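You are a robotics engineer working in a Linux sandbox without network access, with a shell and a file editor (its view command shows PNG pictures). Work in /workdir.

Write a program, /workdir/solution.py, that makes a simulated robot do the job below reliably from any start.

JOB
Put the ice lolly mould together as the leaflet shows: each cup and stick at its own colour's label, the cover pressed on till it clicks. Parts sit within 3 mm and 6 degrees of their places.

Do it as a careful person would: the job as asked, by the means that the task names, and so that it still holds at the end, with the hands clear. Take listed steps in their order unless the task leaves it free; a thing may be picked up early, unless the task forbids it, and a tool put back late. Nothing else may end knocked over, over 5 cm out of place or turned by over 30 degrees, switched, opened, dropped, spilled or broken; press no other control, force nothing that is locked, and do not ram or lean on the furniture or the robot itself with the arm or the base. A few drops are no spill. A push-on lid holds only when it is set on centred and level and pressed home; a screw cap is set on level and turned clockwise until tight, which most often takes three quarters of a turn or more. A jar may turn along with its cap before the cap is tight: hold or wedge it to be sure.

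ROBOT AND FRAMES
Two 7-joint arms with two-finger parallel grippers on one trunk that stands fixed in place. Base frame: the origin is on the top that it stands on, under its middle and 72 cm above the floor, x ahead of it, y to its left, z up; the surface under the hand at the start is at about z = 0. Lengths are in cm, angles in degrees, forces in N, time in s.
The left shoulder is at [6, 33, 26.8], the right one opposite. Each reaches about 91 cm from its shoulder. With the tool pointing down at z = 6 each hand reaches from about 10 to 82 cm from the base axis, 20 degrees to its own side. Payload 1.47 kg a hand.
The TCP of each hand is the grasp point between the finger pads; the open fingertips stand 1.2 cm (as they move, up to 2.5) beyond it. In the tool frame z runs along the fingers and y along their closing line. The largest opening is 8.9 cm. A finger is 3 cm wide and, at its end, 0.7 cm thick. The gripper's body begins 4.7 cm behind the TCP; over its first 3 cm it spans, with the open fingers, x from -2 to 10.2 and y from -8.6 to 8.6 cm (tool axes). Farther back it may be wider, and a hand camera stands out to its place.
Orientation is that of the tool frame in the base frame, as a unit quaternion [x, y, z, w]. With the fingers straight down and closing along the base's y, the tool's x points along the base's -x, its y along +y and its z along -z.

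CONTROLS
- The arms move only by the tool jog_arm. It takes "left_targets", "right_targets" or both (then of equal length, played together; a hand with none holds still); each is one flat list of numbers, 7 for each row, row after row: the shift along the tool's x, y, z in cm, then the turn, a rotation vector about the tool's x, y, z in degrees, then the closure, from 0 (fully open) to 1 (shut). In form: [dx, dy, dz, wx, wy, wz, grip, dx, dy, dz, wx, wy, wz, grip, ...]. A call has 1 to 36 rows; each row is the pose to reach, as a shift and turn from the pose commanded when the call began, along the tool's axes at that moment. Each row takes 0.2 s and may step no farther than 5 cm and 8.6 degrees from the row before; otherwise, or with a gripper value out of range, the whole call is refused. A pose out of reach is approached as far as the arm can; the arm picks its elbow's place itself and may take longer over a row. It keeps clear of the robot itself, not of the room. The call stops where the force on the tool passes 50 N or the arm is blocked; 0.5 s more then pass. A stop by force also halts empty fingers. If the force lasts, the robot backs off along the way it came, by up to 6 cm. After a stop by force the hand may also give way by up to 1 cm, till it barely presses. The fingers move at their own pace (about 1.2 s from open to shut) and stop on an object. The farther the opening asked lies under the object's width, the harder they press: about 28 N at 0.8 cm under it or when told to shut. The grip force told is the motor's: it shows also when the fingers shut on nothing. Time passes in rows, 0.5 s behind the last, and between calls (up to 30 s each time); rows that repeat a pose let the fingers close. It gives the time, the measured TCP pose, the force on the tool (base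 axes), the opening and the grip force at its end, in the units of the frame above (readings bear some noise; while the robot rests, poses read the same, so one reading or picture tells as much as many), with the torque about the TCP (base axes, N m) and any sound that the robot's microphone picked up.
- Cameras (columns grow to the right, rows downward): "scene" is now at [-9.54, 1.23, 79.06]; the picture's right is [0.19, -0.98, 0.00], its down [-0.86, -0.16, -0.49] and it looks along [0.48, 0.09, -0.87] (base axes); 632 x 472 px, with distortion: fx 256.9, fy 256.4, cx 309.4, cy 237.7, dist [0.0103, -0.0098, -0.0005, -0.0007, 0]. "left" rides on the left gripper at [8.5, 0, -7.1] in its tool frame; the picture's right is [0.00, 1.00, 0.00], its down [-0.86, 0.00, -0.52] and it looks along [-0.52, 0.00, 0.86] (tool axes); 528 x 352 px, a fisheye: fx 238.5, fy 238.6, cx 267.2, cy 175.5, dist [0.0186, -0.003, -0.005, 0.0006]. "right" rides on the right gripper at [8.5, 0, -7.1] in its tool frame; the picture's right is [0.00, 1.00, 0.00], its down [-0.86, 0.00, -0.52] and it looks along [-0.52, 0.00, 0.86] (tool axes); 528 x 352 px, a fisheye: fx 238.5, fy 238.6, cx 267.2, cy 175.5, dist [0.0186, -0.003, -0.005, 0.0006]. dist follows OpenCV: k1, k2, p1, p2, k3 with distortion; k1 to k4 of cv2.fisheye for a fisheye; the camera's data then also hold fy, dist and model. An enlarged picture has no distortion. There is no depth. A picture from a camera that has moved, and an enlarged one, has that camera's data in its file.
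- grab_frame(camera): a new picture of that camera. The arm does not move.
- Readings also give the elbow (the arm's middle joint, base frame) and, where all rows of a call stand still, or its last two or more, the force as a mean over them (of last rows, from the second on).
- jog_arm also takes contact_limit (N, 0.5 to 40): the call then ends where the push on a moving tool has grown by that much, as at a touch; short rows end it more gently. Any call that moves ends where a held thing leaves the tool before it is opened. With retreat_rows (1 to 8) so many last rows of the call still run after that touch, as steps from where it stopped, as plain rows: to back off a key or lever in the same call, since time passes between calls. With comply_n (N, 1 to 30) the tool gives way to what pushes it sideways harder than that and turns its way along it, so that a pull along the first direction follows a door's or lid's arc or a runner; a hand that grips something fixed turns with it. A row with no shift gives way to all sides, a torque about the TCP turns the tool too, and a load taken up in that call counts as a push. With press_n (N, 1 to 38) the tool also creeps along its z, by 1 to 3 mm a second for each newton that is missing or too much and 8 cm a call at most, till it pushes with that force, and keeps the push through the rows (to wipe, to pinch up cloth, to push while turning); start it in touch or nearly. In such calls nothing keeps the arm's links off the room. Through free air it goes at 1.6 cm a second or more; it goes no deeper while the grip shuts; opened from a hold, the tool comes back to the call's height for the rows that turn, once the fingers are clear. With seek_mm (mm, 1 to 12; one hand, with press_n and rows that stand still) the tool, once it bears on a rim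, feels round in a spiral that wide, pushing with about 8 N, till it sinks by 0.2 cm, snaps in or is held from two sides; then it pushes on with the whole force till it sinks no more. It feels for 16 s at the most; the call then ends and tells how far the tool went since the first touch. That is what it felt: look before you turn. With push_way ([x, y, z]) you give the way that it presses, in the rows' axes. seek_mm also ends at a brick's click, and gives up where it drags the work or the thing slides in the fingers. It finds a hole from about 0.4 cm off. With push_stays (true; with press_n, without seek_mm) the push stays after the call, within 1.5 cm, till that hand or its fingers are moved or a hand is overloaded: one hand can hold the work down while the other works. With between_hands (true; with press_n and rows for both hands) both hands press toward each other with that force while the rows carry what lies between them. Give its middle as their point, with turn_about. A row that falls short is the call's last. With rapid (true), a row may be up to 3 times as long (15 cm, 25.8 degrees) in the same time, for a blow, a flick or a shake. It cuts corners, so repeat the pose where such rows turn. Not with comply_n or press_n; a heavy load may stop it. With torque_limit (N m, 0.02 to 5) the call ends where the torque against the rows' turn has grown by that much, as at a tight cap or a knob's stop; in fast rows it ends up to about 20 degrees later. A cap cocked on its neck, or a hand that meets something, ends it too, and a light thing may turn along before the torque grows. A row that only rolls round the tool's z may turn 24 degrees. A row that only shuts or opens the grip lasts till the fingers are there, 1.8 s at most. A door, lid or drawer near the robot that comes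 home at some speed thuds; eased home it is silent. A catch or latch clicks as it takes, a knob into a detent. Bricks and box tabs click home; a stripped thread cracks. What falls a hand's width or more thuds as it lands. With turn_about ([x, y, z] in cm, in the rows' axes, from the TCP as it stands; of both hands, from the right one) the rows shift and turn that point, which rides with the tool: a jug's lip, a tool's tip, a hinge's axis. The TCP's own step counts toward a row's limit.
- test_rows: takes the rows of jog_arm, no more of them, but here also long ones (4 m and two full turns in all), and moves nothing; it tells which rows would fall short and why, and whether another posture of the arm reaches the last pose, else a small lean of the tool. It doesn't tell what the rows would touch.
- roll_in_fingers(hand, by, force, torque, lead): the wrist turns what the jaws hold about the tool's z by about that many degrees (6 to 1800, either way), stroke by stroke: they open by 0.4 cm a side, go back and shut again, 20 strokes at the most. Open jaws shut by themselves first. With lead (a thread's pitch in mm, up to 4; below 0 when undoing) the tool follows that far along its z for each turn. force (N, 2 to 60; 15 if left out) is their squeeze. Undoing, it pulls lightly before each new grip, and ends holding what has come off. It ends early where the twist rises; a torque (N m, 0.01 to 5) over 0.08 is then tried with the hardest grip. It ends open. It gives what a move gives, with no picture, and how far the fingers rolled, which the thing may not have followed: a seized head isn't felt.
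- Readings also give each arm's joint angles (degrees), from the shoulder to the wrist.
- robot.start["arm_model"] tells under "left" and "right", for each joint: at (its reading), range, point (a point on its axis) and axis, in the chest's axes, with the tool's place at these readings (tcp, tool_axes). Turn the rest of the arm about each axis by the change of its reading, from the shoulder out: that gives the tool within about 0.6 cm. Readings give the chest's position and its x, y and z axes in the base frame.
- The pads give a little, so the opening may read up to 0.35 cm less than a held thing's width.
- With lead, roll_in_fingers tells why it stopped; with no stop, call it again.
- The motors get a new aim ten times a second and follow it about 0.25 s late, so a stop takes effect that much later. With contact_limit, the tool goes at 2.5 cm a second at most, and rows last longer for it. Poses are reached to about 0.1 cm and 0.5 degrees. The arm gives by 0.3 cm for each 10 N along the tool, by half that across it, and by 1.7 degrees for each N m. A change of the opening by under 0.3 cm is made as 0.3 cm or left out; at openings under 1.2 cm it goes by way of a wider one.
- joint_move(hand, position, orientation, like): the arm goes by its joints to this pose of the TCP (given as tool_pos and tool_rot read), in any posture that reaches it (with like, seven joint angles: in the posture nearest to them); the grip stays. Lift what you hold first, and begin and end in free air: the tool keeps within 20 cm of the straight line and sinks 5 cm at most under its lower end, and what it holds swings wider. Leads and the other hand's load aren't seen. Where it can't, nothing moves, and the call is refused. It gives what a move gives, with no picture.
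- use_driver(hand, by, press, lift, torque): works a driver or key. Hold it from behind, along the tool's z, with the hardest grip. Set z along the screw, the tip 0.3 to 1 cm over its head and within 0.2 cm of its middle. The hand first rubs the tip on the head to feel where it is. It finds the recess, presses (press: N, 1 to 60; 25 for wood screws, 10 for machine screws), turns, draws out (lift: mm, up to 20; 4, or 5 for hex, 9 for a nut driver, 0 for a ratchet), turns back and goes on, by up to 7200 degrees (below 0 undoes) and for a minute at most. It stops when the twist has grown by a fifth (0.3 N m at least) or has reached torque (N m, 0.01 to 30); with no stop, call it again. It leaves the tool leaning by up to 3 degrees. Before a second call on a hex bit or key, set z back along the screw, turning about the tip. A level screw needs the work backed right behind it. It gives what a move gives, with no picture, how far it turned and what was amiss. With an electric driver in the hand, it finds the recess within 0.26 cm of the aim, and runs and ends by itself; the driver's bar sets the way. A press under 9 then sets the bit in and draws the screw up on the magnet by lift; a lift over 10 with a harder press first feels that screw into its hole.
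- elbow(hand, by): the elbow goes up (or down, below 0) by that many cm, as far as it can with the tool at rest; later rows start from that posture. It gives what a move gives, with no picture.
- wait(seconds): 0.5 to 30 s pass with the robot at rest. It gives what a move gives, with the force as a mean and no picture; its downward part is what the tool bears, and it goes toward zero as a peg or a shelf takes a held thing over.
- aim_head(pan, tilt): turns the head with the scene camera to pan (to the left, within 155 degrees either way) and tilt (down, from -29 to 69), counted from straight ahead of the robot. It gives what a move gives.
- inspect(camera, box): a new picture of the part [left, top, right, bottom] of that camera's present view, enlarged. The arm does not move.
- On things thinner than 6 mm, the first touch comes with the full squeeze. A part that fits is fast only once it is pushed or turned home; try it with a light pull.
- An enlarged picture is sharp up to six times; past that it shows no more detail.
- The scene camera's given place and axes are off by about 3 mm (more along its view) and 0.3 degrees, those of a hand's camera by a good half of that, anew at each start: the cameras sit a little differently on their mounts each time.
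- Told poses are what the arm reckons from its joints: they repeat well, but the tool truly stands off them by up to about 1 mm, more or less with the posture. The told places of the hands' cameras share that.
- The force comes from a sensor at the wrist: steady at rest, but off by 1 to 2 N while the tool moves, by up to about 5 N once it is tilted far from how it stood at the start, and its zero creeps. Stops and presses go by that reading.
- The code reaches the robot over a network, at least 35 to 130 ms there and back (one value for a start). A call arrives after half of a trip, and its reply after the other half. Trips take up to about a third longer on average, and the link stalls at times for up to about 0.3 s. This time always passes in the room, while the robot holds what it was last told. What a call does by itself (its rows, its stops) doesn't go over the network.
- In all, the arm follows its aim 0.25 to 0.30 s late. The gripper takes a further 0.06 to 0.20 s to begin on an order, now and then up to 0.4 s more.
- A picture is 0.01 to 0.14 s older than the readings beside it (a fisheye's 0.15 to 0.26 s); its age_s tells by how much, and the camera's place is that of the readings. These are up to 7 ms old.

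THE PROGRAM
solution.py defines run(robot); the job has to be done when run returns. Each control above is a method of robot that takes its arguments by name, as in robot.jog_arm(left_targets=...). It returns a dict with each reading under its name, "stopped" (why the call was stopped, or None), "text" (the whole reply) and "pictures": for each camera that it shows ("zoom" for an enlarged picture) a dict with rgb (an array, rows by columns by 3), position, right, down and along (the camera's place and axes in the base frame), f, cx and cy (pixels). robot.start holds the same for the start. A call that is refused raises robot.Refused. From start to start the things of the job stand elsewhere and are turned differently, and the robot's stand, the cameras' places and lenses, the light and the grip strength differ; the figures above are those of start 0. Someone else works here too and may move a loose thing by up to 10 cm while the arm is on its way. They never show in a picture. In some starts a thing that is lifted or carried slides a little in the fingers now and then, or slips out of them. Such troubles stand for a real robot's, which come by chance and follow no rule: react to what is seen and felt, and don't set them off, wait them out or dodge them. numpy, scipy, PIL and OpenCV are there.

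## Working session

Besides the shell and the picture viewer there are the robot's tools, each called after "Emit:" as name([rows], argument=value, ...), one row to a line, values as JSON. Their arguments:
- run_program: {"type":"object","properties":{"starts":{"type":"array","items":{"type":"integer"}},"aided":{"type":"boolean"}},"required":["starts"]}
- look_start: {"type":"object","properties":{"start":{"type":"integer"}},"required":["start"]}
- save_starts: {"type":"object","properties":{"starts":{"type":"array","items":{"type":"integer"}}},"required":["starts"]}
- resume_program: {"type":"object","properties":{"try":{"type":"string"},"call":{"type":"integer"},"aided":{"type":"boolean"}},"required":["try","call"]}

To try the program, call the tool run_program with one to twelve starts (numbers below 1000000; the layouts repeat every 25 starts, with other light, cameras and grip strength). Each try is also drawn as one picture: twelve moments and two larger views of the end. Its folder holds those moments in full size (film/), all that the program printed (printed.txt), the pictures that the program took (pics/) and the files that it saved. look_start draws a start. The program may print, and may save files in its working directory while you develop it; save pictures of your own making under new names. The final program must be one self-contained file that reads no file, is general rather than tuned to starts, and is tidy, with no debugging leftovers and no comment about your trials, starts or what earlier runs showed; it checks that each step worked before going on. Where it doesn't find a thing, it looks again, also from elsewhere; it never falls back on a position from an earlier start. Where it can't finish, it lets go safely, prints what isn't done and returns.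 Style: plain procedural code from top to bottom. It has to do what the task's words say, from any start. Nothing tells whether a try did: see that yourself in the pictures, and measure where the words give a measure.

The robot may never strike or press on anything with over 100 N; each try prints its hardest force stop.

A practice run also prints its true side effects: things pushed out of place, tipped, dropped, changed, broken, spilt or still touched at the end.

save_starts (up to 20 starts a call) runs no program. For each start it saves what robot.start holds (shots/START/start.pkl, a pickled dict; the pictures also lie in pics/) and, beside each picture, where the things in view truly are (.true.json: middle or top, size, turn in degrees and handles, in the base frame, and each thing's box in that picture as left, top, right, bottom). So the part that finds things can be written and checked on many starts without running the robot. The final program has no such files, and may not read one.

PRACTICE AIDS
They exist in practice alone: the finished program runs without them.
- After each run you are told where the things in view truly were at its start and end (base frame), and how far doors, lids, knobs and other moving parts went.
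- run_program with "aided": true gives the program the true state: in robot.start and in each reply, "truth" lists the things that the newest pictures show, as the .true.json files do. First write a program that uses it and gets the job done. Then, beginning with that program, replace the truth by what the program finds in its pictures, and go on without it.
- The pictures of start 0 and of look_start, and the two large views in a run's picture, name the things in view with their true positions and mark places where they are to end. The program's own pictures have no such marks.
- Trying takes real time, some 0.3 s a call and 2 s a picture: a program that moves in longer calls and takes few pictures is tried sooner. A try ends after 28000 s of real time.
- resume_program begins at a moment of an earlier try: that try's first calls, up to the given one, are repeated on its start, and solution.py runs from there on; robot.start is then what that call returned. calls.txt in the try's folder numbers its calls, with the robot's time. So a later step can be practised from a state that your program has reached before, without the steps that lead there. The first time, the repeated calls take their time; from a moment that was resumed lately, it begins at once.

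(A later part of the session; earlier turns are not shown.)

```bash
cd /workdir && cat src/p4_arms.py
```

```text
# ---------------------------------------------------------------- what is known

HANDS = ('left', 'right')
rig = {}      # the robot, the model of each arm, the table and the closure last asked of each hand
now = {}      # the newest readings
things = {}   # the pose of each thing that has been found and is not held, by name
places = {}   # where each part belongs, in the rack's frame
mounted = []  # the parts that have been put there
loads = {}    # for a hand that holds a part: the part's name and its pose in the tool frame
lost = set()  # the things that are no longer where they were last seen
askew = set()  # the parts that do not rest flat on the table
misses = []   # the poses of the tool at which a grip has failed
sounds = []   # what the microphone has picked up


class Setback(Exception):
    """A step has not worked."""


class Blocked(Setback):
    """An arm cannot go where it should, and has stayed where it was."""


def kind_of(name):
    return name.split()[-1]


def colour_of(name):
    return name.split()[0] if ' ' in name else None


def other(hand):
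    return HANDS[hand == 'left']


def tool(hand):
    pose = shift(*now[hand + '_tool_pos'])
    pose[:3, :3] = Rotation.from_quat(now[hand + '_tool_rot']).as_matrix()
    return pose


def joints(hand):
    return np.array(now[hand + '_joint angles'], float)


def width(hand):
    return now[hand + '_grip_width']


# ---------------------------------------------------------------- the arms and the room they need

# The right arm as rods (link, from, to, radius), measured from the shoulder with the joints at FOLDED.
# The left arm is its mirror image.
FOLDED = np.array([0, 0, 0, 180, 0, 0, 0.0])
RODS = ((0, (0, -1.5, 0), (0, 5, 0), 5.0), (1, (0, 8.5, 0), (0, 8.5, 9), 5.0), (1, (0, 8.5, 9), (0, 0, 15), 5.0),
        (2, (0, 0, 15), (0, 0, 23), 4.7), (2, (5.2, 2, 29.3), (5.2, -7.5, 29.3), 4.6),
        (3, (5.2, -8, 29.3), (13, -8, 19), 4.5), (3, (13, -8, 19), (13, 2, 17), 4.5),
        (4, (13, 0, 17), (13, 0, 7), 4.5), (4, (13, -4.5, 4), (13, -4.5, -5), 3.9),
        (5, (13, 1.5, -5), (20.6, 0, -3.5), 4.1), (5, (20.6, 0, -3.5), (20.6, 0, -13), 4.1))
MAST = (((0, 0, 1), (0, 0, 3), 6.5), ((-9, 0, 9), (5.5, 0, 9), 3.6), ((-1, 0, 11), (-16, 0, 72), 3.8),
        ((-16, 0, 76), (-11, 0, 80), 8.0))
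ARM_ROOM, HAND_ROOM, WAY_ROOM = 1.5, 0.5, 1.2
LOOSE_TOP = 10.0  # nothing that may be moved about stands higher
# The walls stand this far off the table; the side wall gives way to a barred window behind its jamb.
WALL, JAMB, BARS = 0.0, -61.0, 7.0


def beads(start, end, radius):
    """A rod as a row of spheres: x, y, z and radius."""
    count = 2 + int(np.linalg.norm(np.subtract(end, start)) / radius)
    return np.linspace([*start, radius], [*end, radius], count)


def hand_spheres(opening):
    tip, gap = tip_reach(opening), opening / 2
    finger = [(x, gap + 0.35, tip - back, 0.35) for x in (-1.25, 0, 1.25) for back in (0.35, 1.5, 2.7, 3.85)]
    finger += [(0, gap + 0.8, tip - 1.5, 0.65), (0, gap + 0.8, tip - 2.7, 0.65), (0, gap + 1.3, tip - 4.4, 1.4)]
    side = [(0, gap + 2.8, tip - 6.3, 1.5), (0, gap / 2 + 3.6, -6.8, 1.7), (0, 1.7, -6.8, 2.6), (0, 1.3, -10, 3.2)]
    middle = [(0, 0, -13, 4.0), (-3.8, 0, -9.8, 2.4), (9.5, 0, -8, 2.4), (6, 0, -10.5, 1.5)]
    half = np.vstack([finger, np.add(side, [0, 0, 0, HAND_ROOM])])
    return np.vstack([half, half * [1, -1, 1, 1], np.add(middle, [0, 0, 0, HAND_ROOM])])


def links(arm, angles):
    """For each row of joint angles, the poses of the seven links and of the tool."""
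    pose, poses = np.eye(4), []
    for j in range(7):
        step = np.tile(np.eye(4), (len(angles), 1, 1))
        turns = np.outer(angles[:, j] - arm['at'][j], arm['axis'][j])
        step[:, :3, :3] = Rotation.from_rotvec(turns, degrees=True).as_matrix()
        step[:, :3, 3] = arm['point'][j] - step[:, :3, :3] @ arm['point'][j]
        pose = pose @ step
        poses.append(pose)
    return np.stack(poses + [pose @ arm['tool']], 1)


def model_arm(hand):
    model, chest = now['arm_model'][hand], shift(*now['chest position'])
    chest[:3, :3] = np.transpose(now['chest axes'])
    axes = np.array(model['axis']) @ chest[:3, :3].T
    arm = {'at': np.array(model['at']), 'range': np.array(model['range']), 'point': carry(chest, model['point']),
           'axis': axes / np.linalg.norm(axes, axis=1, keepdims=True), 'tool': tool(hand),
           'side': np.sign(axes[0, 2]), 'link': [], 'spheres': []}
    folded = inverse(links(arm, FOLDED[None])[0]) @ shift(*arm['point'][0])
    for link, start, end, radius in RODS:
        for sphere in beads(start, end, radius + ARM_ROOM):
            arm['link'].append(link)
            arm['spheres'].append([*carry(folded[link], sphere[:3] * [1, arm['side'], 1]), sphere[3]])
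    return arm


def spheres(hand, angles, opening, load=None):
    """For each row of joint angles, the centres of spheres that fill the arm and its load; their radii and links."""
    arm, local = rig[hand], [hand_spheres(opening)]
    for centre, half in SHAPES[kind_of(load[0])]['blocks'] if load else ():
        corners = list(itertools.product(*[np.linspace(-h, h, 2 + int(h / 1.5)) for h in half]))
        local.append(np.column_stack([carry(load[1] @ centre, corners), np.zeros(len(corners))]))
    local = np.vstack([arm['spheres']] + local)
    link = np.array(arm['link'] + [7] * (len(local) - len(arm['link'])))
    poses = links(arm, angles)[:, link]
    return np.einsum('nsij,sj->nsi', poses[..., :3, :3], local[:, :3]) + poses[..., :3, 3], local[:, 3], link


def gaps_to(points, names):
    """How far points are from the nearest of these things."""
    gaps = np.full(points.shape[:-1], np.inf)
    for name in names:
        for centre, half in SHAPES[kind_of(name)]['blocks']:
            beyond = np.abs(carry(inverse(things[name] @ centre), points)) - half
            gaps = np.minimum(gaps, np.linalg.norm(np.maximum(beyond, 0), axis=-1) + np.minimum(beyond.max(-1), 0))
    return gaps


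def clearance(hand, angles, opening, load=None, target=None, mate=None, floor=0.0):
    """For each row of joint angles, the room that is left round the arm, and round the hand with its load.

    The thing named `target` does not count. `mate` holds the postures of the other arm, if not its present one.
    """
    centres, radii, link = spheres(hand, angles, opening, load)
    x, y, z = np.moveaxis(carry(inverse(rig['table']), centres), -1, 0)
    gaps = np.min([z - floor, WALL - x, y + BARS, np.hypot(np.maximum(JAMB - x, 0), np.maximum(y + WALL, 0))], 0)
    low = z - radii < 33
    gaps[low] = np.minimum(gaps[low], gaps_to(centres[low], things.keys() - {target}))
    fixed = [beads(*carry(turn(z=now['head pan, tilt'][0]), rod[:2]), rod[2]) for rod in MAST]
    for shoulder in (rig[side]['point'][0] for side in HANDS):
        fixed += [beads(shoulder * [1, 1, 0], shoulder, 6.2), [[*shoulder[:2], 0, 7.5], [*shoulder, 7.5]]]
    for posture in [joints(other(hand))] if mate is None else mate:
        balls, sizes, _ = spheres(other(hand), posture[None], width(other(hand)), loads.get(other(hand)))
        fixed.append(np.column_stack([balls[0], sizes]))
    fixed = np.vstack(fixed)
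    for k in np.flatnonzero(link >= 1):
        others = fixed if link[k] >= 3 else fixed[np.linalg.norm(fixed[:, :2] - rig[hand]['point'][0, :2], axis=1) > 1]
        gaps[:, k] = np.minimum(gaps[:, k], (cdist(centres[:, k], others[:, :3]) - others[:, 3]).min(1))
    upper, lower = link <= 2, link >= 5
    between = np.linalg.norm(centres[:, lower, None] - centres[:, None, upper], axis=-1) - radii[upper] + ARM_ROOM
    gaps[:, lower] = np.minimum(gaps[:, lower], between.min(2))
    gaps -= radii
    return gaps[:, link < 7].min(1), gaps[:, link == 7].min(1)


def solve(arm, angles, goals, rounds):
    """Leads each row of joint angles to its goal for the tool; also tells which got there within their ranges."""
    for _ in range(rounds):
        poses = links(arm, angles)
        tips = poses[:, 7, :3, 3]
        twist = Rotation.from_matrix(goals[:, :3, :3] @ poses[:, 7, :3, :3].transpose(0, 2, 1)).as_rotvec()
        error = np.hstack([(goals[:, :3, 3] - tips) / 30, twist])
        axes = np.einsum('njab,jb->nja', poses[:, :7, :3, :3], arm['axis'])
        points = np.einsum('njab,jb->nja', poses[:, :7, :3, :3], arm['point']) + poses[:, :7, :3, 3]
        rates = np.concatenate([np.cross(axes, tips[:, None] - points) / 30, axes], 2)
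        step = (rates @ np.linalg.solve(rates.transpose(0, 2, 1) @ rates + 1e-3 * np.eye(6), error[..., None]))[..., 0]
        angles = angles + np.degrees(step / np.maximum(1, np.abs(step).max(1, keepdims=True) / 0.5))
        angles[:, 6] = (angles[:, 6] + 180) % 360 - 180
    margin = np.array([8, 4, 8, 2, 8, 6, 10])
    inside = ((angles > arm['range'][:, 0] + margin) & (angles < arm['range'][:, 1] - margin)).all(1)
    return angles, inside & (angles[:, 3] > 38) & (np.abs(error).max(1) < 1e-3)


def rate_ways(hand, ways, opening, load=None, target=None, mate=None, tries=30):
    """Finds postures for each way, which is a row of tool poses to be passed in straight lines.

    Gives the cost of each way (infinite where it is blocked or out of reach) and the joint angles at its poses.
    Where a way leads down, the load is meant to touch and does not count. After setbacks chance has a part in
    the costs, so that a new attempt goes about it differently.
    """
    arm, ways, random = rig[hand], np.array(ways), rig['random']
    goals = np.repeat(ways, tries, 0)
    wrists = goals[:, 0, :3, 3] - 20 * goals[:, 0, :3, 2] - arm['point'][0]
    seeds = np.tile([0, -10, 0, 120, 0, 70, 0.0], (len(goals), 1))
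    seeds[2::6, 3:6], seeds[5::6, 3:6] = (150, 160, -60), (150, -160, -60)
    wild = np.tile(np.linspace(0, 1.4, tries), len(ways))[:, None]
    swivel = 45 * wild * random.normal(size=(len(goals), 1))
    seeds += swivel * [1, 0, -1, 0, 0, 0, 0] + wild * random.normal(size=seeds.shape) * [15, 20, 15, 10, 30, 15, 90]
    seeds[:, 0] += arm['side'] * heading(wrists.T)
    seeds[1::tries] = joints(hand)
    angles, good = solve(arm, seeds, goals[:, 0], 25)
    costs = (np.abs(angles - joints(hand)) @ [2, 2, 2, 1, 1, 1, 0.5] + np.abs(angles) @ [0, 0, 1, 0, 2, 0, 0]) / 100
    rows, room = np.flatnonzero(good), np.full(len(goals), 4.0)
    postures = np.repeat(angles[:, None], ways.shape[1], 1)
    for k in range(ways.shape[1]):
        if len(rows):
            before = postures[rows, max(k - 1, 0)]
            postures[rows, k], good = solve(arm, before, goals[rows, k], 6)
            aloft = ways[0, k, 2, 3] > ways[0, 0, 2, 3] - 1
            arm_room, hand_room = clearance(hand, postures[rows, k], opening, load if aloft else None, target, mate)
            room[rows] = np.minimum(room[rows], np.minimum(arm_room, 2 * hand_room + 1))
            rows = rows[good & (np.abs(postures[rows, k] - before).max(1) < 45) & (arm_room > 0) & (hand_room > 0.05)]
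    costs = np.where(np.isin(np.arange(len(goals)), rows), costs + 4 - room, np.inf).reshape(len(ways), tries)
    costs += 1.5 * rig['setbacks'] * (random.uniform(size=costs.shape) + 2 * random.uniform(size=(len(ways), 1)))
    return costs.min(1), postures[costs.argmin(1) + tries * np.arange(len(ways))]


def is_free(hand, goal, target):
    """Whether there is room for the hand at a pose that it is to reach in a straight line."""
    angles, _ = solve(rig[hand], joints(hand)[None], goal[None], 12)
    return min(clearance(hand, angles, width(hand), None, target))[0] > -0.3


def line(start, end, count=4):
    """Poses from one to another, for poses that are turned alike."""
    return list(np.linspace(start, end, count))


def route(hand, goal):
    """Postures between which the joints can move in straight lines from the present one to `goal`; a load stays low."""
    limits, random, ends = (rig[hand]['range'] + [10, -10]).T, rig['random'], np.array([joints(hand), goal])
    ceiling = 45 + 8 * rig['setbacks'] if hand in loads else np.inf

    def room(angles):
        return np.min([*clearance(hand, angles, width(hand), loads.get(hand), floor=LOOSE_TOP),
                       ceiling - links(rig[hand], angles)[:, 7, 2, 3]], 0)

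    def free_part(a, b):
        angles = np.linspace(a, b, 2 + int(np.abs(b - a) @ [1, 1, 0.7, 0.7, 0.4, 0.4, 0.2] / 2.5))
        needed = np.minimum((end_room - 0.1 + 0.03 * cdist(angles, ends)).min(1), WAY_ROOM)
        for k in range(0, len(angles), 25):
            free = room(angles[k:k + 25]) >= needed[k:k + 25]
            if not free.all():
                return angles[max(k + np.argmin(free) - 3, 0)], False
        return b, True

    end_room, trees = room(ends), [[end] for end in ends[:, None]]
    for attempt in range(400):
        aim = ends[1]
        if attempt:
            aim = ends[0] + random.uniform(size=7 if attempt % 3 == 0 else 1) * (ends[1] - ends[0])
            aim = np.clip(aim + random.uniform(3, min(10 + attempt, 60)) * random.normal(size=7), *limits)
        for tree in trees[::-1 if attempt % 2 else 1]:
            branch = min(tree, key=lambda branch: np.linalg.norm(branch[-1] - aim))
            aim, arrived = free_part(branch[-1], aim)
            tree.append(np.vstack([branch, aim]))
        if arrived:
            rest, stops = list(trees[0][-1][1:]) + list(trees[1][-1][-2::-1]), [ends[0]]
            while rest:
                k = next((k for k in range(len(rest) - 1, 0, -1) if free_part(stops[-1], rest[k])[1]), 0)
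                stops, rest = stops + [rest[k]], rest[k + 1:]
            return stops
    raise Blocked(f'the {hand} arm finds no free way')


# ---------------------------------------------------------------- moving


def call(control, **arguments):
    try:
        reply = getattr(rig['robot'], control)(**arguments)
    except rig['robot'].Refused as refusal:
        raise Blocked(f'{control} was refused: {refusal}') from None
    now.update(reply)
    sounds.extend(line for line in reply['text'].splitlines() if line.startswith('heard'))
    return reply


def is_holding(hand, across):
    return max(across - 0.45, across / 2) < width(hand)


def check_loads():
    for hand, (name, pose) in list(loads.items()):
        if not is_holding(hand, rig[hand]['holding']):
            del loads[hand]
            things[name] = shift(*(tool(hand) @ pose)[:2, 3])
            lost.add(name)
            raise Setback(f'the {name} has slipped out of the fingers')


def swing(hand, angles, halvings=2):
    """Moves the joints straight to a posture; in two halves, if the whole is refused."""
    pose = links(rig[hand], angles[None])[0, 7]
    try:
        reply = call('joint_move', hand=hand, position=pose[:3, 3].tolist(), like=angles.tolist(),
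                     orientation=Rotation.from_matrix(pose[:3, :3]).as_quat().tolist())
    except Blocked:
        if not halvings:
            raise
        for part_way in ((joints(hand) + angles) / 2, angles):
            swing(hand, part_way, halvings - 1)
        return
    rig[hand]['aim'] = tool(hand) if reply['stopped'] else pose
    check_loads()
    if reply['stopped'] or apart(tool(hand), pose)[0] > 1:
        raise Setback(f'the {hand} arm was stopped on its way: {reply["stopped"]}')


def travel(hand, goal):
    stops = route(hand, goal)
    for start, end in zip(stops, stops[1:]):
        count = 1 + int((np.abs(end - start) / [45, 45, 45, 45, 70, 70, 180]).max())
        for angles in np.linspace(start, end, count + 1)[1:]:
            swing(hand, angles)


def slide(hand, goal, pace=2.0, **limits):
    """Moves the tool in a straight line, by `pace` for each row."""
    step = inverse(rig[hand]['aim']) @ goal
    move = np.r_[step[:3, 3], turn_of(step)]
    count = min(1 + int(max(np.linalg.norm(move[:3]) / pace, np.linalg.norm(move[3:]) / 5)), 36)
    rows = [[*move * (k + 1) / count, rig[hand]['closure']] for k in range(count)]
    reply = call('jog_arm', **{hand + '_targets': np.ravel(rows).tolist()}, **limits)
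    rig[hand]['aim'] = tool(hand) if reply['stopped'] else goal
    check_loads()
    return reply


def set_opening(hand, opening):
    rig[hand]['closure'] = float(np.clip(1 - opening / OPEN, 0, 1))
    call('jog_arm', **{hand + '_targets': [0, 0, 0, 0, 0, 0, rig[hand]['closure']] * 2})


def rise(hand, height=14.0):
    """Lifts a hand straight up until its fingertips and what it holds are at least this high."""
    centres, radii, link = spheres(hand, joints(hand)[None], width(hand), loads.get(hand))
    lacking = height - (centres[0, :, 2] - radii)[link == 7].min()
    if lacking > 0.5:
        slide(hand, shift(z=lacking) @ tool(hand))


def park(hand, mate=()):
    """Raises an arm on its own side, where it hides nothing and leaves room for these postures of the other."""
    options = np.array([[pan, lean, 0, 45 + lean, 0, 135, roll] for pan in range(-140, 141, 10)
                        for lean in (-15, 0) for roll in (np.clip(joints(hand)[6], -150, 150), -90, 0, 90)], float)
    costs = 1 + np.abs(options - joints(hand)).sum(1) / 100
    if tool(hand)[2, 3] > 55:
        options, costs = np.vstack([joints(hand), options]), np.r_[0, costs]
    room = np.minimum(*clearance(hand, options, width(hand), loads.get(hand), mate=[joints(other(hand)), *mate]))
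    best = options[np.argmin(costs + np.abs(options[:, 0] + 25) / 30 - 4 * np.minimum(room, 2.5))]
    if np.abs(best - joints(hand)).max() > 12:
        rise(hand)
        travel(hand, best)


def best_way(hand, ways, opening, load=None, target=None, mate=None):
    """Of several ways, the cheapest: its cost, its number and the joint angles at its poses."""
    costs, postures = rate_ways(hand, ways, opening, load, target, mate)
    best = int(np.argmin(costs))
    return costs[best], best, postures[best]


def start_way(hand, ways, opening, target=None, extra=0.0):
    """Parks the other arm and goes to the start of the best of these ways; gives its number, or None."""
    for mate in ([], None):
        costs, postures = rate_ways(hand, ways, opening, loads.get(hand), target, mate)
        best = int(np.argmin(costs + extra))
        if not np.isfinite(costs[best]):
            return None
        if mate is not None and other(hand) not in loads:
            with contextlib.suppress(Blocked):
                park(other(hand), postures[best])
    travel(hand, postures[best, 0])
    return best
```

```bash
cd /workdir && cat src/p5_looking.py
```

```text
# ---------------------------------------------------------------- looking

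DOWN = turn(x=180)
SURE = 0.55  # a thing is taken as seen when this share of its edges is found


def calibrate(hand):
    """How far a hand's camera is off its told place, from where it sees the fingers."""
    fingers, share = fit(rig['lenses'][hand], finger_shape(width(hand)), tool(hand), tool(hand),
                         [0.3, 0.3, 0.3, 0.02, 0.02, 0.02], 'dark', reach=0.5)
    return (inverse(tool(hand)) @ fingers)[:3, 3] * (share > 0.25)


def take_picture(camera, centre=None, radius=0.0):
    """A new picture; with `centre`, an enlarged one of what lies within `radius` of it."""
    if centre is None:
        picture = dict(call('grab_frame', camera=camera)['pictures'][camera])
    else:
        lens = rig['lenses'][camera]
        if camera in HANDS:
            centre = carry(rig[camera]['tool'] @ inverse(tool(camera)), centre)
        size = np.array(lens['rgb'].shape[1::-1])
        half = min(lens['f'] * np.arctan2(radius, np.linalg.norm(centre - lens['position'])), size.min() / 2)
        half = half * (size / size.min() if camera == 'scene' else 1)
        middle = np.clip(project(lens, centre), half, size - half)
        box = np.r_[middle - half, middle + half].round().astype(int).tolist()
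        picture = dict(call('inspect', camera=camera, box=box)['pictures']['zoom'])
    if camera in HANDS:
        picture['position'] = picture['position'] - tool(camera)[:3, :3] @ rig[camera]['offset']
    return balanced(picture, rig['gains'][camera])


def close_up(camera, name, pose):
    """An enlarged picture of a thing that is at this pose."""
    shape = SHAPES[kind_of(name)]
    return take_picture(camera, carry(pose, middle_of(shape)), np.linalg.norm(np.ptp(corners_of(shape), axis=0)) / 2)


def shape_of(name, pose):
    if name == 'rack' and 'cover' in mounted:
        return COVERED_RACK
    if kind_of(name) == 'stick' and slope(pose[:3, 2]) < 30:
        return SLOTTED_STICK
    return SHAPES[kind_of(name)]


def screens(name, pose):
    """The shapes and poses of all that may hide a thing which is at this pose."""
    poses = {other_name: other_pose for other_name, other_pose in things.items() if other_name != name}
    if name == 'rack':
        poses.update({part: pose @ places[part] for part in mounted})
        if 'cover' in mounted:
            del poses['cover']
    poses.update({part: tool(hand) @ held for hand, (part, held) in loads.items() if part != name})
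    return ([(SHAPES[kind_of(part)], at) for part, at in poses.items() if np.linalg.norm(at[:2, 3] - pose[:2, 3]) < 30]
            + [(hand_shape(width(hand)), tool(hand)) for hand in HANDS if tool(hand)[2, 3] < 55])


def nearest_way_round(pose, like):
    """The parts look the same after half a turn about their own z."""
    return min(pose, pose @ turn(z=180), key=lambda option: apart(option, like)[1])


def note(name, pose):
    things[name] = pose
    if name == 'rack':
        things.update({part: pose @ places[part] for part in mounted})


def refit(picture, name, pose, reach, freely=False):
    """Fits a thing to its edges. Unless it lies askew, it may only slide and turn about the vertical."""
    shape = shape_of(name, pose)
    spread = [0.7, 0.7, 0.7, 8, 8, 8] if freely or name in askew else [3, 3, 0.1, 0.15, 0.15, 20]
    return fit(picture, shape, pose, shift(*carry(pose, middle_of(shape))), spread, colour_of(name),
               screens(name, pose), reach)


def likeliest(fits):
    return max(fits, key=lambda result: result[1], default=(None, 0.0))


def measure(picture, name):
    """Measures exactly where a thing is, in an enlarged picture."""
    pose, share = likeliest(refit(picture, name, things[name], reach) for reach in (0.5, 1.0))
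    if share < SURE:
        raise Setback(f'the {name} has been moved')
    note(name, pose)


def lookalikes(name):
    """The shapes and poses of all that may be mistaken for a thing: drawings, labels, and things of its colour."""
    names = ['leaflet'] + ['rack', 'wood stand'] * (name == 'cover')
    names += [part for part in PARTS if colour_of(name) and colour_of(part) == colour_of(name)]
    found = [(SHAPES[kind_of(part)], things[part]) for part in names if part != name and part in things.keys() - lost]
    if name in places and colour_of(name):
        found.append((LABEL, things['rack'] @ shift(places[name][0, 3])))
    return found


def is_plausible(picture, name, pose):
    """Whether a thing at this pose would be on the table and in good view, with no lookalike in its place."""
    shape, eye = shape_of(name, pose), picture['position']
    corners, middle = carry(pose, corners_of(shape)), carry(pose, middle_of(shape))
    x, y, _ = carry(inverse(rig['table']), middle)
    return (-TABLE_SIZE[0] < x < 0 < y < TABLE_SIZE[1] and in_frame(picture, project(picture, corners)).mean() > 0.7
            and screened(eye, corners, screens(name, pose)).mean() < 0.55
            and not screened(eye, middle[None], lookalikes(name), -1.0)[0])


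def locate(picture, name):
    """Seeks a thing all over a picture. Gives its likeliest pose and the share of its edges that show there."""
    if kind_of(name) in OUTLINES:
        starts = [pose for _, pose in large_guesses(picture, kind_of(name))[:4]]
    else:
        starts = []
        for options in small_guesses(picture, colour_of(name)):
            least = max(0.3, options[0][0] - 0.12)
            starts += [pose for overlap, kind, pose in options if kind == kind_of(name) and overlap > least][:4]
    starts = [pose for pose in starts if is_plausible(picture, name, pose)]
    if name in lost:
        starts += [things['rack'] @ place for part, place in places.items()
                   if kind_of(part) == kind_of(name) and part not in mounted]
    if name in things:
        starts = [things[name]] * (name not in lost) + [nearest_way_round(pose, things[name]) for pose in starts]
    return likeliest(refit(picture, name, pose, 1.0) for pose in starts)


def patch_view(picture, name):
    """Where a picture shows a part's colour: the eye, rays, weights and free lengths that `askew_guesses` takes."""
    found = colour_of(name) and patch_rays(picture, colour_of(name), lookalikes(name), rig['random'])
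    if found:
        eye, (rays, weights) = picture['position'], found
        lengths = free_lengths(eye, rays, screens(name, shift(*spot_of(eye, rays))))
        return eye, rays, weights, np.where(weights > 0, np.inf, np.minimum(lengths, eye[2] / -rays[:, 2]))
    return None


def spot_of(eye, rays, *_):
    return eye - rays.mean(0) * (eye[2] - 4) / rays[:, 2].mean()


def locate_askew(picture, name, views):
    """Seeks a part that may lie anyhow, from its patches in several views, and fits it in the newest picture."""
    fits = [(score, *refit(picture, name, pose, 0.6, True))
            for score, pose in askew_guesses(kind_of(name), views, rig['random'])[:8] if score > 0.5]
    return max(fits, key=lambda result: 2 * result[0] + result[2], default=(0.0, None, 0.0))[1:]


def sight(picture, name):
    """Finds a thing anew where it should show, and tells whether it still is about where it was."""
    pose, share = locate(picture, name)
    if share < SURE:
        lost.add(name)
        raise Setback(f'the {name} is not where it was')
    distance, angle = apart(pose, things[name])
    note(name, pose)
    return distance < 2.5 and angle < 20


def loose_things():
    return [name for name in ['rack', 'wood stand', *PARTS] if name not in mounted + [held for held, _ in loads.values()]]


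def look_round(picture, name):
    """Notes where the things near one are, and those not found so far, as far as the picture shows them well."""
    for neighbour in loose_things():
        known = things.get(neighbour)
        if known is None or neighbour != name and apart(known, things[name])[0] < 22:
            pose, share = locate(picture, neighbour)
            if share > 0.68 and (known is None or apart(pose, known)[0] < 14):
                note(neighbour, pose)


def go_and_look(poses, hands):
    """Brings the hand that gets there most easily to one of these poses; gives that hand, if there is one."""
    ways = [[pose] for pose in poses]
    for hand in sorted(hands, key=lambda hand: best_way(hand, ways, width(hand), loads.get(hand), mate=[])[0]):
        if start_way(hand, ways, width(hand)) is not None:
            return hand
    return None


def recognise(name, pictures):
    """Notes where a thing rests, if one of the pictures shows that; gives the share of its edges that were found."""
    if name in lost:
        askew.discard(name)
    pose, share = likeliest(locate(picture, name) for picture in pictures)
    if share > SURE:
        note(name, pose)
        lost.discard(name)
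    return share


def survey(needed):
    """Looks over the table for all loose things, and then from nearer till the needed one is made out well."""
    for hand in HANDS:
        if hand not in loads:
            park(hand)
    last = things[needed][:3, 3] * [1, 1, 0] if needed in things else np.array([35.0, 0, 0])
    pictures = [take_picture('scene', carry(rig['table'], [-40, y, 3]), 32) for y in (25, 55, 85)]
    shares = {name: recognise(name, pictures) for name in loose_things()}
    if shares[needed] > (0.8 + 0.03 * rig['setbacks'] if colour_of(needed) else SURE):
        return
    views = [view for view in (patch_view(picture, needed) for picture in pictures) if view][:1]
    spots = [carry(rig['table'], [x, y, 0]) for x in (-28, -52) for y in (18, 42, 66, 90)]
    spots = sorted([last] + spots, key=lambda spot: np.linalg.norm(spot - last))
    for look in range(12):
        spot = spot_of(*views[-1]) if views and look % 4 < 3 else spots.pop(0) if spots else last
        spot = spot[:2] + rig['random'].uniform(-6, 6, 2) * (look > 0)
        hand = go_and_look([shift(*spot, 26) @ turn(z=yaw) @ DOWN for yaw in range(0, 360, 45)], list(loads) or HANDS)
        if hand:
            picture = take_picture(hand)
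            share, view = recognise(needed, [picture]), patch_view(picture, needed)
            views += [view] if view else []
            if view and len(views) > 1:
                pose, askew_share = locate_askew(picture, needed, views[-3:])
                if askew_share > max(share + 0.08, 0.7):
                    things[needed], share = pose, askew_share
                    askew.add(needed)
                    lost.discard(needed)
            if share > 0.7:
                return
    if needed in lost or needed not in things:
        raise Setback(f'the {needed} is nowhere to be seen')


def read_labels(picture):
    """Notes where each part belongs, if the picture shows the four labels."""
    rack = things['rack']
    side = np.sign(carry(inverse(rack), picture['position'])[1])
    spots = carry(rack, [[(hole + x, side * LABEL_Y, LABEL_Z + z) for x in np.linspace(-1.4, 1.4, 9)
                          for z in (-0.3, 0, 0.3)] for hole in HOLES])
    pixels = project(picture, spots)
    hidden = screened(picture['position'], spots.reshape(-1, 3), screens('rack', rack)).reshape(len(HOLES), -1)
    shown = in_frame(picture, pixels) & ~hidden
    matches = {colour: (read(tint(picture, colour), pixels) * shown).mean(1) for colour in COLOURS}
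    order = max(itertools.permutations(COLOURS), key=lambda order: sum(matches[c][k] for k, c in enumerate(order)))
    own = sorted(matches[colour][k] for k, colour in enumerate(order))
    if own[1] > 0.2 and sum(own) > 0.8 * np.sum(list(matches.values())):
        places['cover'] = shift(z=RACK_TOP)
        for colour, hole in zip(order, HOLES):
            places[colour + ' cup'] = shift(hole, 0, RACK_TOP - CUP_RIM)
            places[colour + ' stick'] = shift(hole, 0, RACK_TOP + COVER_TOP - BLADE)


def find_places():
    """The labels are on one long side of the rack: tries the head's camera, then a hand's from either side."""
    picture = close_up('scene', 'rack', things['rack'])
    read_labels(picture)
    near = np.sign(carry(inverse(things['rack']), picture['position'])[1])
    for side in (-near, near):
        if not places:
            poses = [things['rack'] @ shift(y=side * LABEL_Y) @ turn(z=90 * side + yaw) @ shift(out, 0, 20) @ DOWN
                     for yaw in (-20, 0, 20) for out in rig['random'].uniform([0, 3], [3, 6])]
            hand = go_and_look(poses, HANDS)
            if hand:
                sight(take_picture(hand), 'rack')
                read_labels(close_up(hand, 'rack', things['rack']))
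    if not places:
        raise Setback('the labels cannot be read')
```

```bash
cd /workdir && cat src/p6_task.py
```

```text
# ---------------------------------------------------------------- handling the parts

# How each kind of part may be held by its top: a cost, the width that the fingers close on, and the point between them.
TOP_GRIPS = {'cup': ((0, 5.5, shift(z=7.5)), (8, 3.3, shift(z=7.5) @ turn(z=90))),
             'cover': ((0, 5.6, shift(z=1.8)), (3, 5.6, shift(x=-3, z=1.8)), (3, 5.6, shift(x=3, z=1.8))),
             'stick': ((0, 1.0, shift(z=7.2) @ turn(z=90)), (8, 2.2, shift(z=7.2)))}
# How it may be held when it lies: a cost, its axes along which the fingers may close, and the block between them.
SIDE_GRIPS = {'cup': ((0, (0, 1), block(1.22, 2.22, 0.2, 4.6)), (8, (0, 1), block(1.65, 2.75, CUP_RIM, CUP_TOP)),
                      (20, (2,), block(1.0, 2.0, 0, CUP_TOP))),
              'cover': ((0, (1,), block(3, 2.8, 1.45, COVER_TOP, x=6)), (0, (1,), block(3, 2.8, 1.45, COVER_TOP, x=-6)),
                        (20, (2,), block(8, 2.8, 1.45, COVER_TOP))),
              'stick': ((0, (0, 1), block(0.15, 0.65, 0.3, 4.7)), (8, (0, 1), block(0.5, 1.1, 6.0, STICK_TOP)),
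                        (16, (2,), block(1.4, 2.2, BLADE, GUARD_TOP)), (20, (1,), block(0.7, 2.4, BLADE, GUARD_TOP)))}
# The height of a part's foot while it is carried, and just before it goes into its place.
CARRY, HOVER = 14.5, {'cup': 9.0, 'cover': 10.6, 'stick': 10.0}
# How far beside the rack a held part leaves the view of it free.
BESIDE = {'cup': 9.0, 'cover': 14.0, 'stick': 9.0}
# How much wider than a part the fingers open: as a rule, and where room is short.
PLAY, TIGHT_PLAY = 2.0, 1.2
NEAR = 4.5   # from this far before its grip a hand takes a last look at a part
TOUCH = 3.0  # the force, in N, that counts as a touch
PATIENCE = 15


def top_grips(across, point):
    """Grips from above round a point, upright or leaning and either way round; with their costs."""
    grips = []
    for cost, lean, aside in ((0, 0, 0), (4, -20, 0), (7, 15, 0), (12, 45, 1)):
        depth = (1 - (1.3 - aside) * abs(np.sin(np.radians(lean)))) / np.cos(np.radians(lean))
        grips += [(cost, point @ turn(z=flip) @ DOWN @ turn(y=lean) @ shift(aside, 0, depth - tip_reach(across)))
                  for flip in (0, 180)]
    return grips


def usual_grips(name):
    _, across, point = TOP_GRIPS[kind_of(name)][0]
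    return across, [grip for _, grip in top_grips(across, point)[:2]]


def side_grips(name, opening, axis, centre, half):
    """At each lean, the best grip on a block of a lying part for which the fingers have room; with their costs."""
    pose, across, grips = things[name] @ centre, 2 * half[axis], []
    level = shift(*pose[:3, 3]) @ turn(z=heading(pose[:3, axis]) + 90) @ turn(x=slope(pose[:3, axis]) - 90) @ DOWN
    filling = carry(pose, list(itertools.product(*np.linspace(-half, half, 7).T)))
    nearby = [part for part in things if part == 'leaflet' or apart(things[part], pose)[0] < 30]
    balls = np.vstack([hand_spheres(across + 0.5)] + [hand_spheres(opening) - [0, 0, back, 0] for back in (0, 0.6, 2, 4)])
    aside, depth = np.mgrid[-2.4:2.5:0.6, 1.3:-2.1:-0.25].reshape(2, -1)
    shifts = np.column_stack([aside, 0 * aside, depth - tip_reach(across)])
    for lean, flip in itertools.product((0, -20, 15, -35, 30, -50, 45, 60), (0, 180)):
        frame = level @ turn(z=flip) @ turn(y=lean)
        x, _, z = carry(inverse(frame), filling).T
        covered = ((np.abs(x - aside[:, None]) < 1.1) & (z < depth[:, None] - 0.65)).any(1)
        centres = carry(frame, shifts[:, None] + balls[:, :3])
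        room = (np.minimum(centres[..., 2] - 0.2, gaps_to(centres, nearby)) - balls[:, 3]).min(1)
        costs = np.where(covered & (room > 0.08), abs(lean) / 4 + 2 * np.abs(aside) + 2 * (1.3 - depth), np.inf)
        if np.isfinite(costs.min()):
            grips.append((costs.min(), inverse(things[name]) @ frame @ shift(*shifts[costs.argmin()])))
    return grips


def grips_for(name):
    """Yields the ways to pick a part up as it now rests, as (cost, width, opening, grips with their own costs)."""
    pose, kind = things[name], kind_of(name)
    for surcharge, play in ((0, PLAY), (20, TIGHT_PLAY)):
        for cost, across, point in TOP_GRIPS[kind] if is_upright(pose) else ():
            yield cost + surcharge, across, across + play, top_grips(across, point)
        for cost, axes, (centre, half) in () if is_upright(pose) else SIDE_GRIPS[kind]:
            for axis in axes:
                opening = min(2 * half[axis] + play, OPEN)
                grips = abs(pose[2, axis]) < 0.8 and side_grips(name, opening, axis, centre, half)
                if grips:
                    yield cost + surcharge + 10 * abs(pose[2, axis]), 2 * half[axis], opening, grips


def leaves_top_free(name, grip, across):
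    """Whether the other hand could take a part by its top while it is held in this grip."""
    top_width, tops = usual_grips(name)
    giver, taker = hand_spheres(across + PLAY), hand_spheres(top_width + PLAY)
    return any((cdist(carry(grip, giver[:, :3]), carry(top, taker[:, :3])) - giver[:, 3:] - taker[:, 3]).min() > 0.6
               for top in tops)


def is_upright(pose):
    return slope(pose[:3, 2]) < 35


def picking_way(name, grip):
    """The tool's poses on its way to a grip: down from above, and for a lying part along the fingers at the end."""
    goal = things[name] @ grip
    near = shift(z=NEAR) @ goal if is_upright(things[name]) else goal @ shift(z=-NEAR)
    return line(shift(z=CARRY - 1 - NEAR) @ near, near, 3) + [goal]


def placing_ways(name, grip):
    """Ways that show the rack from beside it and then lead a part, held in this grip, into its place."""
    ways = []
    for flip, side in itertools.product((0, 180), (-1, 1)):
        seat = things['rack'] @ places[name] @ turn(z=flip)
        above = shift(z=CARRY - seat[2, 3]) @ seat @ grip
        beside = things['rack'] @ shift(z=CARRY) @ turn(z=flip) @ grip @ shift(y=side * BESIDE[kind_of(name)])
        ways.append(line(shift(z=above[2, 3] - beside[2, 3]) @ beside, above, 3)[:-1] + line(above, seat @ grip, 3))
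    return ways


def picking_plan(hand, name, cost, across, opening, options):
    """The least cost of these grips for a hand; then the hand, the width, the opening, the grips and their costs."""
    grips, extra = [grip for _, grip in options], cost + np.array([own for own, _ in options], float)
    for miss in misses:
        extra += [25 * np.less(apart(miss, things[name] @ grip), (1.5, 12)).all() for grip in grips]
    if is_upright(things[name]):
        placing = [best_way(hand, placing_ways(name, grip), across + PLAY, (name, inverse(grip)), name, [])[0]
                   for grip in grips[::2]]
        extra += np.minimum(np.repeat(placing, 2), 60 if kind_of(name) == 'stick' else 20)
    else:
        extra += [0 if leaves_top_free(name, grip, across) else 20 for grip in grips]
    costs = rate_ways(hand, [picking_way(name, grip) for grip in grips], opening, None, name, [])[0] + extra
    return costs.min(), hand, across, opening, grips, extra


def picking_plans(name):
    """The plans to pick a part up, the best first; kinds of grip that cannot beat it are left out."""
    plans = []
    for option in grips_for(name):
        if plans and plans[0][0] < option[0] + 4:
            break
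        plans = sorted(plans + [picking_plan(hand, name, *option) for hand in HANDS], key=lambda plan: plan[0])
    return plans


def feel_way(hand, goal, name):
    """Moves the fingers slowly toward a part, and gives up if they touch something too soon."""
    if apart(rig[hand]['aim'], goal)[0] > 0.1:
        slide(hand, goal, 0.5, contact_limit=TOUCH)
    if apart(tool(hand), goal)[0] > 0.5:
        slide(hand, tool(hand) @ shift(z=-4))
        raise Setback(f'the fingers met something on their way to the {name}')


def close_on(hand, name, grip, across):
    """Shuts the fingers on a part, and makes sure that they hold it."""
    opening = width(hand)
    set_opening(hand, across - 1.0)
    if not is_holding(hand, across) or width(hand) > across + 0.4:
        found = width(hand)
        set_opening(hand, opening)
        slide(hand, tool(hand) @ shift(z=-3))
        raise Setback(f'the fingers closed to {found} cm on the {name}')
    rig[hand]['holding'] = width(hand)
    loads[hand] = name, inverse(grip)


def let_go(hand):
    name, held = loads.pop(hand)
    things[name] = tool(hand) @ held
    set_opening(hand, width(hand) + PLAY)


def pick_up(name):
    for _, hand, across, opening, grips, extra in picking_plans(name):
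        best = start_way(hand, [picking_way(name, grip) for grip in grips], opening, name, extra)
        if best is not None:
            break
    else:
        lost.add(name)
        raise Setback(f'neither hand can get at the {name}')
    set_opening(hand, opening)
    picture = take_picture(hand)
    stayed = sight(picture, name)
    look_round(picture, name)
    *_, near, goal = picking_way(name, grips[best])
    if not stayed or not is_free(hand, goal, name):
        raise Setback(f'the {name} or a thing near it has been moved')
    misses.append(goal)
    slide(hand, shift(z=max(LOOSE_TOP + 3 - near[2, 3], 0)) @ near)
    feel_way(hand, near, name)
    measure(close_up(hand, name, things[name]), name)
    *_, near, goal = picking_way(name, grips[best])
    slide(hand, near)
    feel_way(hand, goal, name)
    close_on(hand, name, grips[best], across)
    misses.clear()
    askew.discard(name)
    if not is_upright(things.pop(name)):
        slide(hand, near, 0.5, contact_limit=2 * TOUCH)
    rise(hand, CARRY)


def check_grip(hand, camera):
    """Measures how a part sits in the fingers, between whose flats it may have slid and turned."""
    name, held = loads[hand]
    picture, pads = close_up(camera, name, tool(hand) @ held), tool(hand) @ shift(z=1.5)
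    hands = [(hand_shape(width(side)), tool(side)) for side in {hand, camera}]

    def fit_from(pose, *stages):
        for slack, reach in stages:
            pose, share = fit(picture, SHAPES[kind_of(name)], pose, pads,
                              [0.1 * slack, 0.3, 0.1 * slack, 0.5, slack, 1.5], colour_of(name), hands, reach)
        return share, pose

    share, pose = fit_from(tool(hand) @ held, (0.5, 0.5), (2.5, 0.25))
    if share < 0.85:
        starts = [shift(z=-slid) @ pads @ turn(y=tilt) @ inverse(pads) @ pose
                  for slid in (0, 0.7, 1.5) for tilt in (0, -6, 6, -15, 15)]
        share, pose = max([(share + 0.06, pose)] + [fit_from(start, (6, 0.6), (2.5, 0.25)) for start in starts],
                          key=lambda result: result[0])
    if share < SURE:
        return False
    loads[hand] = name, inverse(tool(hand)) @ pose
    if apart(loads[hand][1], held)[1] > 9:
        raise Setback(f'the {name} has turned in the fingers')
    return True


def hand_over(giver):
    """Turns a part upright in the air, holding it out toward the other hand, which takes it by its top."""
    taker, (name, held), random = other(giver), loads[giver], rig['random']
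    across, grips = usual_grips(name)
    if not leaves_top_free(name, inverse(held), width(giver)):
        set_down(giver)
        raise Setback(f'the {name} has to be gripped anew to pass it on')

    def approaches(spot):
        return [line(spot @ grip @ shift(z=-7), spot @ grip, 3) for grip in grips]

    spots = [shift(*random.uniform([24, -15, 22], [42, 15, 30])) @ turn(z=random.uniform(0, 360))
             @ turn(y=random.uniform(-45, 45)) for _ in range(240)]
    spots = sorted(spots, key=lambda spot: (spot @ inverse(held))[1, 2] * rig[giver]['point'][0, 1])[:80]
    offers = [line(spot @ inverse(held), spot @ inverse(held) @ shift(z=-6), 2) for spot in spots]
    giving, postures = rate_ways(giver, offers, width(giver), loads[giver], None, [], 10)
    taking = rate_ways(taker, sum(map(approaches, spots), []), across + PLAY, None, None, [], 10)[0]
    costs = {k: giving[k] + best_way(taker, approaches(spots[k]), across + PLAY, mate=postures[k, :1])[0]
             for k in np.argsort(giving + taking.reshape(-1, 2).min(1))[:12]}
    best = min(costs, key=costs.get)
    if not np.isfinite(costs[best]):
        set_down(giver)
        raise Setback(f'the {name} has to be gripped anew to pass it on')
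    park(taker, postures[best])
    travel(giver, postures[best, 0])
    set_opening(taker, across + PLAY)
    best = start_way(taker, approaches(tool(giver) @ held), across + PLAY)
    if best is None:
        raise Setback(f'the {taker} hand cannot get at the {name}')
    if not check_grip(giver, taker):
        raise Setback(f'the {taker} hand does not see the {name}')
    goal = tool(giver) @ loads[giver][1] @ grips[best]
    slide(taker, goal @ shift(z=-4))
    feel_way(taker, goal, name)
    close_on(taker, name, grips[best], across)
    del loads[giver]
    set_opening(giver, width(giver) + PLAY)
    slide(giver, tool(giver) @ shift(z=-6))


def put_in(hand):
    """Takes the held part to its place and lowers it till it bears on something."""
    name, held = loads[hand]
    kind, ways = kind_of(name), placing_ways(name, inverse(held))
    best = start_way(hand, ways, width(hand) + PLAY)
    if best is None:
        set_down(hand)
        raise Setback(f'the {name} has to be gripped anew to reach its place')
    seat = ways[best][-1] @ held
    seen = check_grip(hand, hand)
    if not sight(take_picture(hand), 'rack'):
        raise Setback('the rack has been moved')

    def tool_at(height):
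        goal = nearest_way_round(things['rack'] @ places[name], seat)
        return shift(z=height - goal[2, 3]) @ goal @ inverse(loads[hand][1])

    if kind == 'cover':
        measure(close_up(hand, 'rack', things['rack']), 'rack')
    slide(hand, tool_at(CARRY))
    slide(hand, tool_at(HOVER[kind]), 0.5, contact_limit=TOUCH)
    if kind != 'cover':
        measure(take_picture(hand, carry(seat, [0, 0, 7]), 9), 'rack')
        slide(hand, tool_at(HOVER[kind]))
    slide(hand, tool_at(seat[2, 3] - 0.2), 0.3, contact_limit=2 * TOUCH if kind == 'cover' else TOUCH)
    lacking = (tool(hand) @ loads[hand][1])[2, 3] - seat[2, 3]
    if lacking > 1.2:
        if not seen or rig['setbacks'] % 3 == 2:
            set_down(hand)
        raise Setback(f'the {name} stopped {lacking:.1f} cm short of its place')
    let_go(hand)
    rise(hand, CARRY)
    return hand


def set_down(hand):
    """Sets the held part on a free patch of the table, where both hands reach it."""
    name, held = loads[hand]
    rise(hand, CARRY)
    centres, _, link = spheres(hand, joints(hand)[None], width(hand), loads[hand])
    drop = centres[0, link == 7, 2].min()
    lengths = {'leaflet': 24, 'rack': 12, 'cover': 12, 'wood stand': 10}
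    taken = [carry(pose, np.linspace([-1, 0, 0], [1, 0, 0], 9) * lengths.get(part, 0)) for part, pose in things.items()]
    taken = np.vstack(taken + [(0, 0, 0), (12, 0, 0), (12, 33, 0), (12, -33, 0)])
    spots = carry(rig['table'], [(x, y, 0) for x in range(-62, -15, 4) for y in range(14, 107, 4)])
    merits = np.minimum(cdist(spots, taken).min(1), 18) - np.linalg.norm(spots - [33, 0, 0], axis=1) / 6
    middle = (tool(hand) @ held)[:3, 3] * [1, 1, 0]
    goals = [shift(*spot) @ turn(z=yaw) @ shift(*-middle) @ tool(hand)
             for spot in spots[np.argsort(-merits)[:3]] for yaw in (0, 90, 180, 270)]
    start_way(hand, [line(goal, shift(z=1 - drop) @ goal, 3) for goal in goals], width(hand) + PLAY)
    slide(hand, shift(z=-drop - 1) @ tool(hand), 0.5, contact_limit=TOUCH)
    let_go(hand)
    lost.add(name)
    rise(hand)


def look_at_place(name):
    """Brings a hand over a part's place; gives that hand."""
    above = things['rack'] @ places[name] @ shift(z=CARRY - 4)
    hand = go_and_look([above @ grip for grip in usual_grips(name)[1]], HANDS)
    if not hand:
        raise Setback(f'no hand gets over the place of the {name}')
    return hand


def press_cover(hand):
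    """Presses on the middle of the cover with the shut fingers, harder and harder, till it clicks."""
    set_opening(hand, 0)
    top = nearest_way_round(things['rack'] @ shift(z=RACK_TOP + COVER_TOP + tip_reach(0)) @ DOWN, tool(hand))
    slide(hand, shift(z=3) @ top)
    slide(hand, shift(z=-0.3) @ top, 0.3, contact_limit=TOUCH)
    if abs(tool(hand)[2, 3] - top[2, 3] - 0.3) < 1.0:
        for _ in range(10):
            if has_clicked() or slide(hand, shift(z=-0.25) @ rig[hand]['aim'])['stopped']:
                break
    rise(hand, CARRY)


def has_clicked():
    return any('snap' in sound or 'click' in sound for sound in sounds)


def check_place(picture, name):
    """Measures whether a part sits in its place."""
    rack, share = refit(picture, 'rack', things['rack'], 0.5)
    if share < SURE:
        lost.update(('rack', name))
        raise Setback('the rack has been moved')
    note('rack', rack)
    seat = rack @ places[name]
    pose, share = fit(picture, shape_of(name, seat), seat, seat @ shift(z=6 * (name != 'cover')),
                      [0.3, 0.3, 0.3, 3, 3, 5], colour_of(name), screens(name, seat), 0.6)
    distance, angle = apart(pose @ shift(z=4.5), seat @ shift(z=4.5))
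    if share < 0.45 or distance > 0.55 or angle > 6:
        things[name] = pose
        lost.update([name] * (share < 0.45))
        raise Setback(f'the {name} does not sit in its place')


def is_about_in_place(name):
    seat = things['rack'] @ places[name]
    distance, angle = apart(nearest_way_round(things[name], seat) @ shift(z=4.5), seat @ shift(z=4.5))
    return distance < 0.9 and angle < 10


def mount(name):
    """One attempt to bring a part to its place, from whatever state an earlier attempt has left."""
    for needed in ['rack'] + [name] * (not loads):
        if needed in lost or needed not in things:
            survey(needed)
    if not loads and is_about_in_place(name):
        hand = look_at_place(name)
    else:
        if not loads:
            pick_up(name)
        for hand, (_, held) in list(loads.items()):
            if not is_upright(DOWN @ held):
                hand_over(hand)
        hand = put_in(*loads)
    if name == 'cover' and not has_clicked():
        press_cover(hand)
    check_place(take_picture(hand, carry(things['rack'] @ places[name], [0, 0, 5]), 13), name)
    if name == 'cover' and not has_clicked():
        raise Setback('the cover has not clicked')
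    mounted.append(name)
    note('rack', things['rack'])


def persist(step, *arguments):
    """Tries a step again after a setback, with the hands lifted clear."""
    for rig['setbacks'] in itertools.count():
        try:
            return step(*arguments)
        except Setback as setback:
            if rig['setbacks'] >= PATIENCE:
                raise
            print(f'Trying again: {setback}.')
        for hand in HANDS:
            with contextlib.suppress(Setback):
                rise(hand, CARRY)


def get_bearings():
    if 'rack' in lost or not lost:
        survey('rack')
    find_places()


def run(robot):
    now.update(robot.start)
    gains = {camera: white_balance(picture) for camera, picture in now['pictures'].items()}
    lenses = {camera: balanced(picture, gains[camera]) for camera, picture in now['pictures'].items()}
    rig.update(robot=robot, random=np.random.default_rng(0), gains=gains, lenses=lenses)
    for hand in HANDS:
        rig[hand] = model_arm(hand)
        rig[hand].update(aim=tool(hand), closure=0.0, offset=calibrate(hand))
    overview = dict(rig['lenses']['scene'])
    rig['table'] = find_table(overview)
    things['leaflet'] = locate(overview, 'leaflet')[0]
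    try:
        persist(get_bearings)
        for name in PARTS:
            persist(mount, name)
    except Setback as setback:
        print(f'Giving up: {setback}. Not in place:', ', '.join(name for name in PARTS if name not in mounted))
    for hand in HANDS:
        with contextlib.suppress(Setback):
            if hand in loads:
                set_down(hand)
            park(hand)
```

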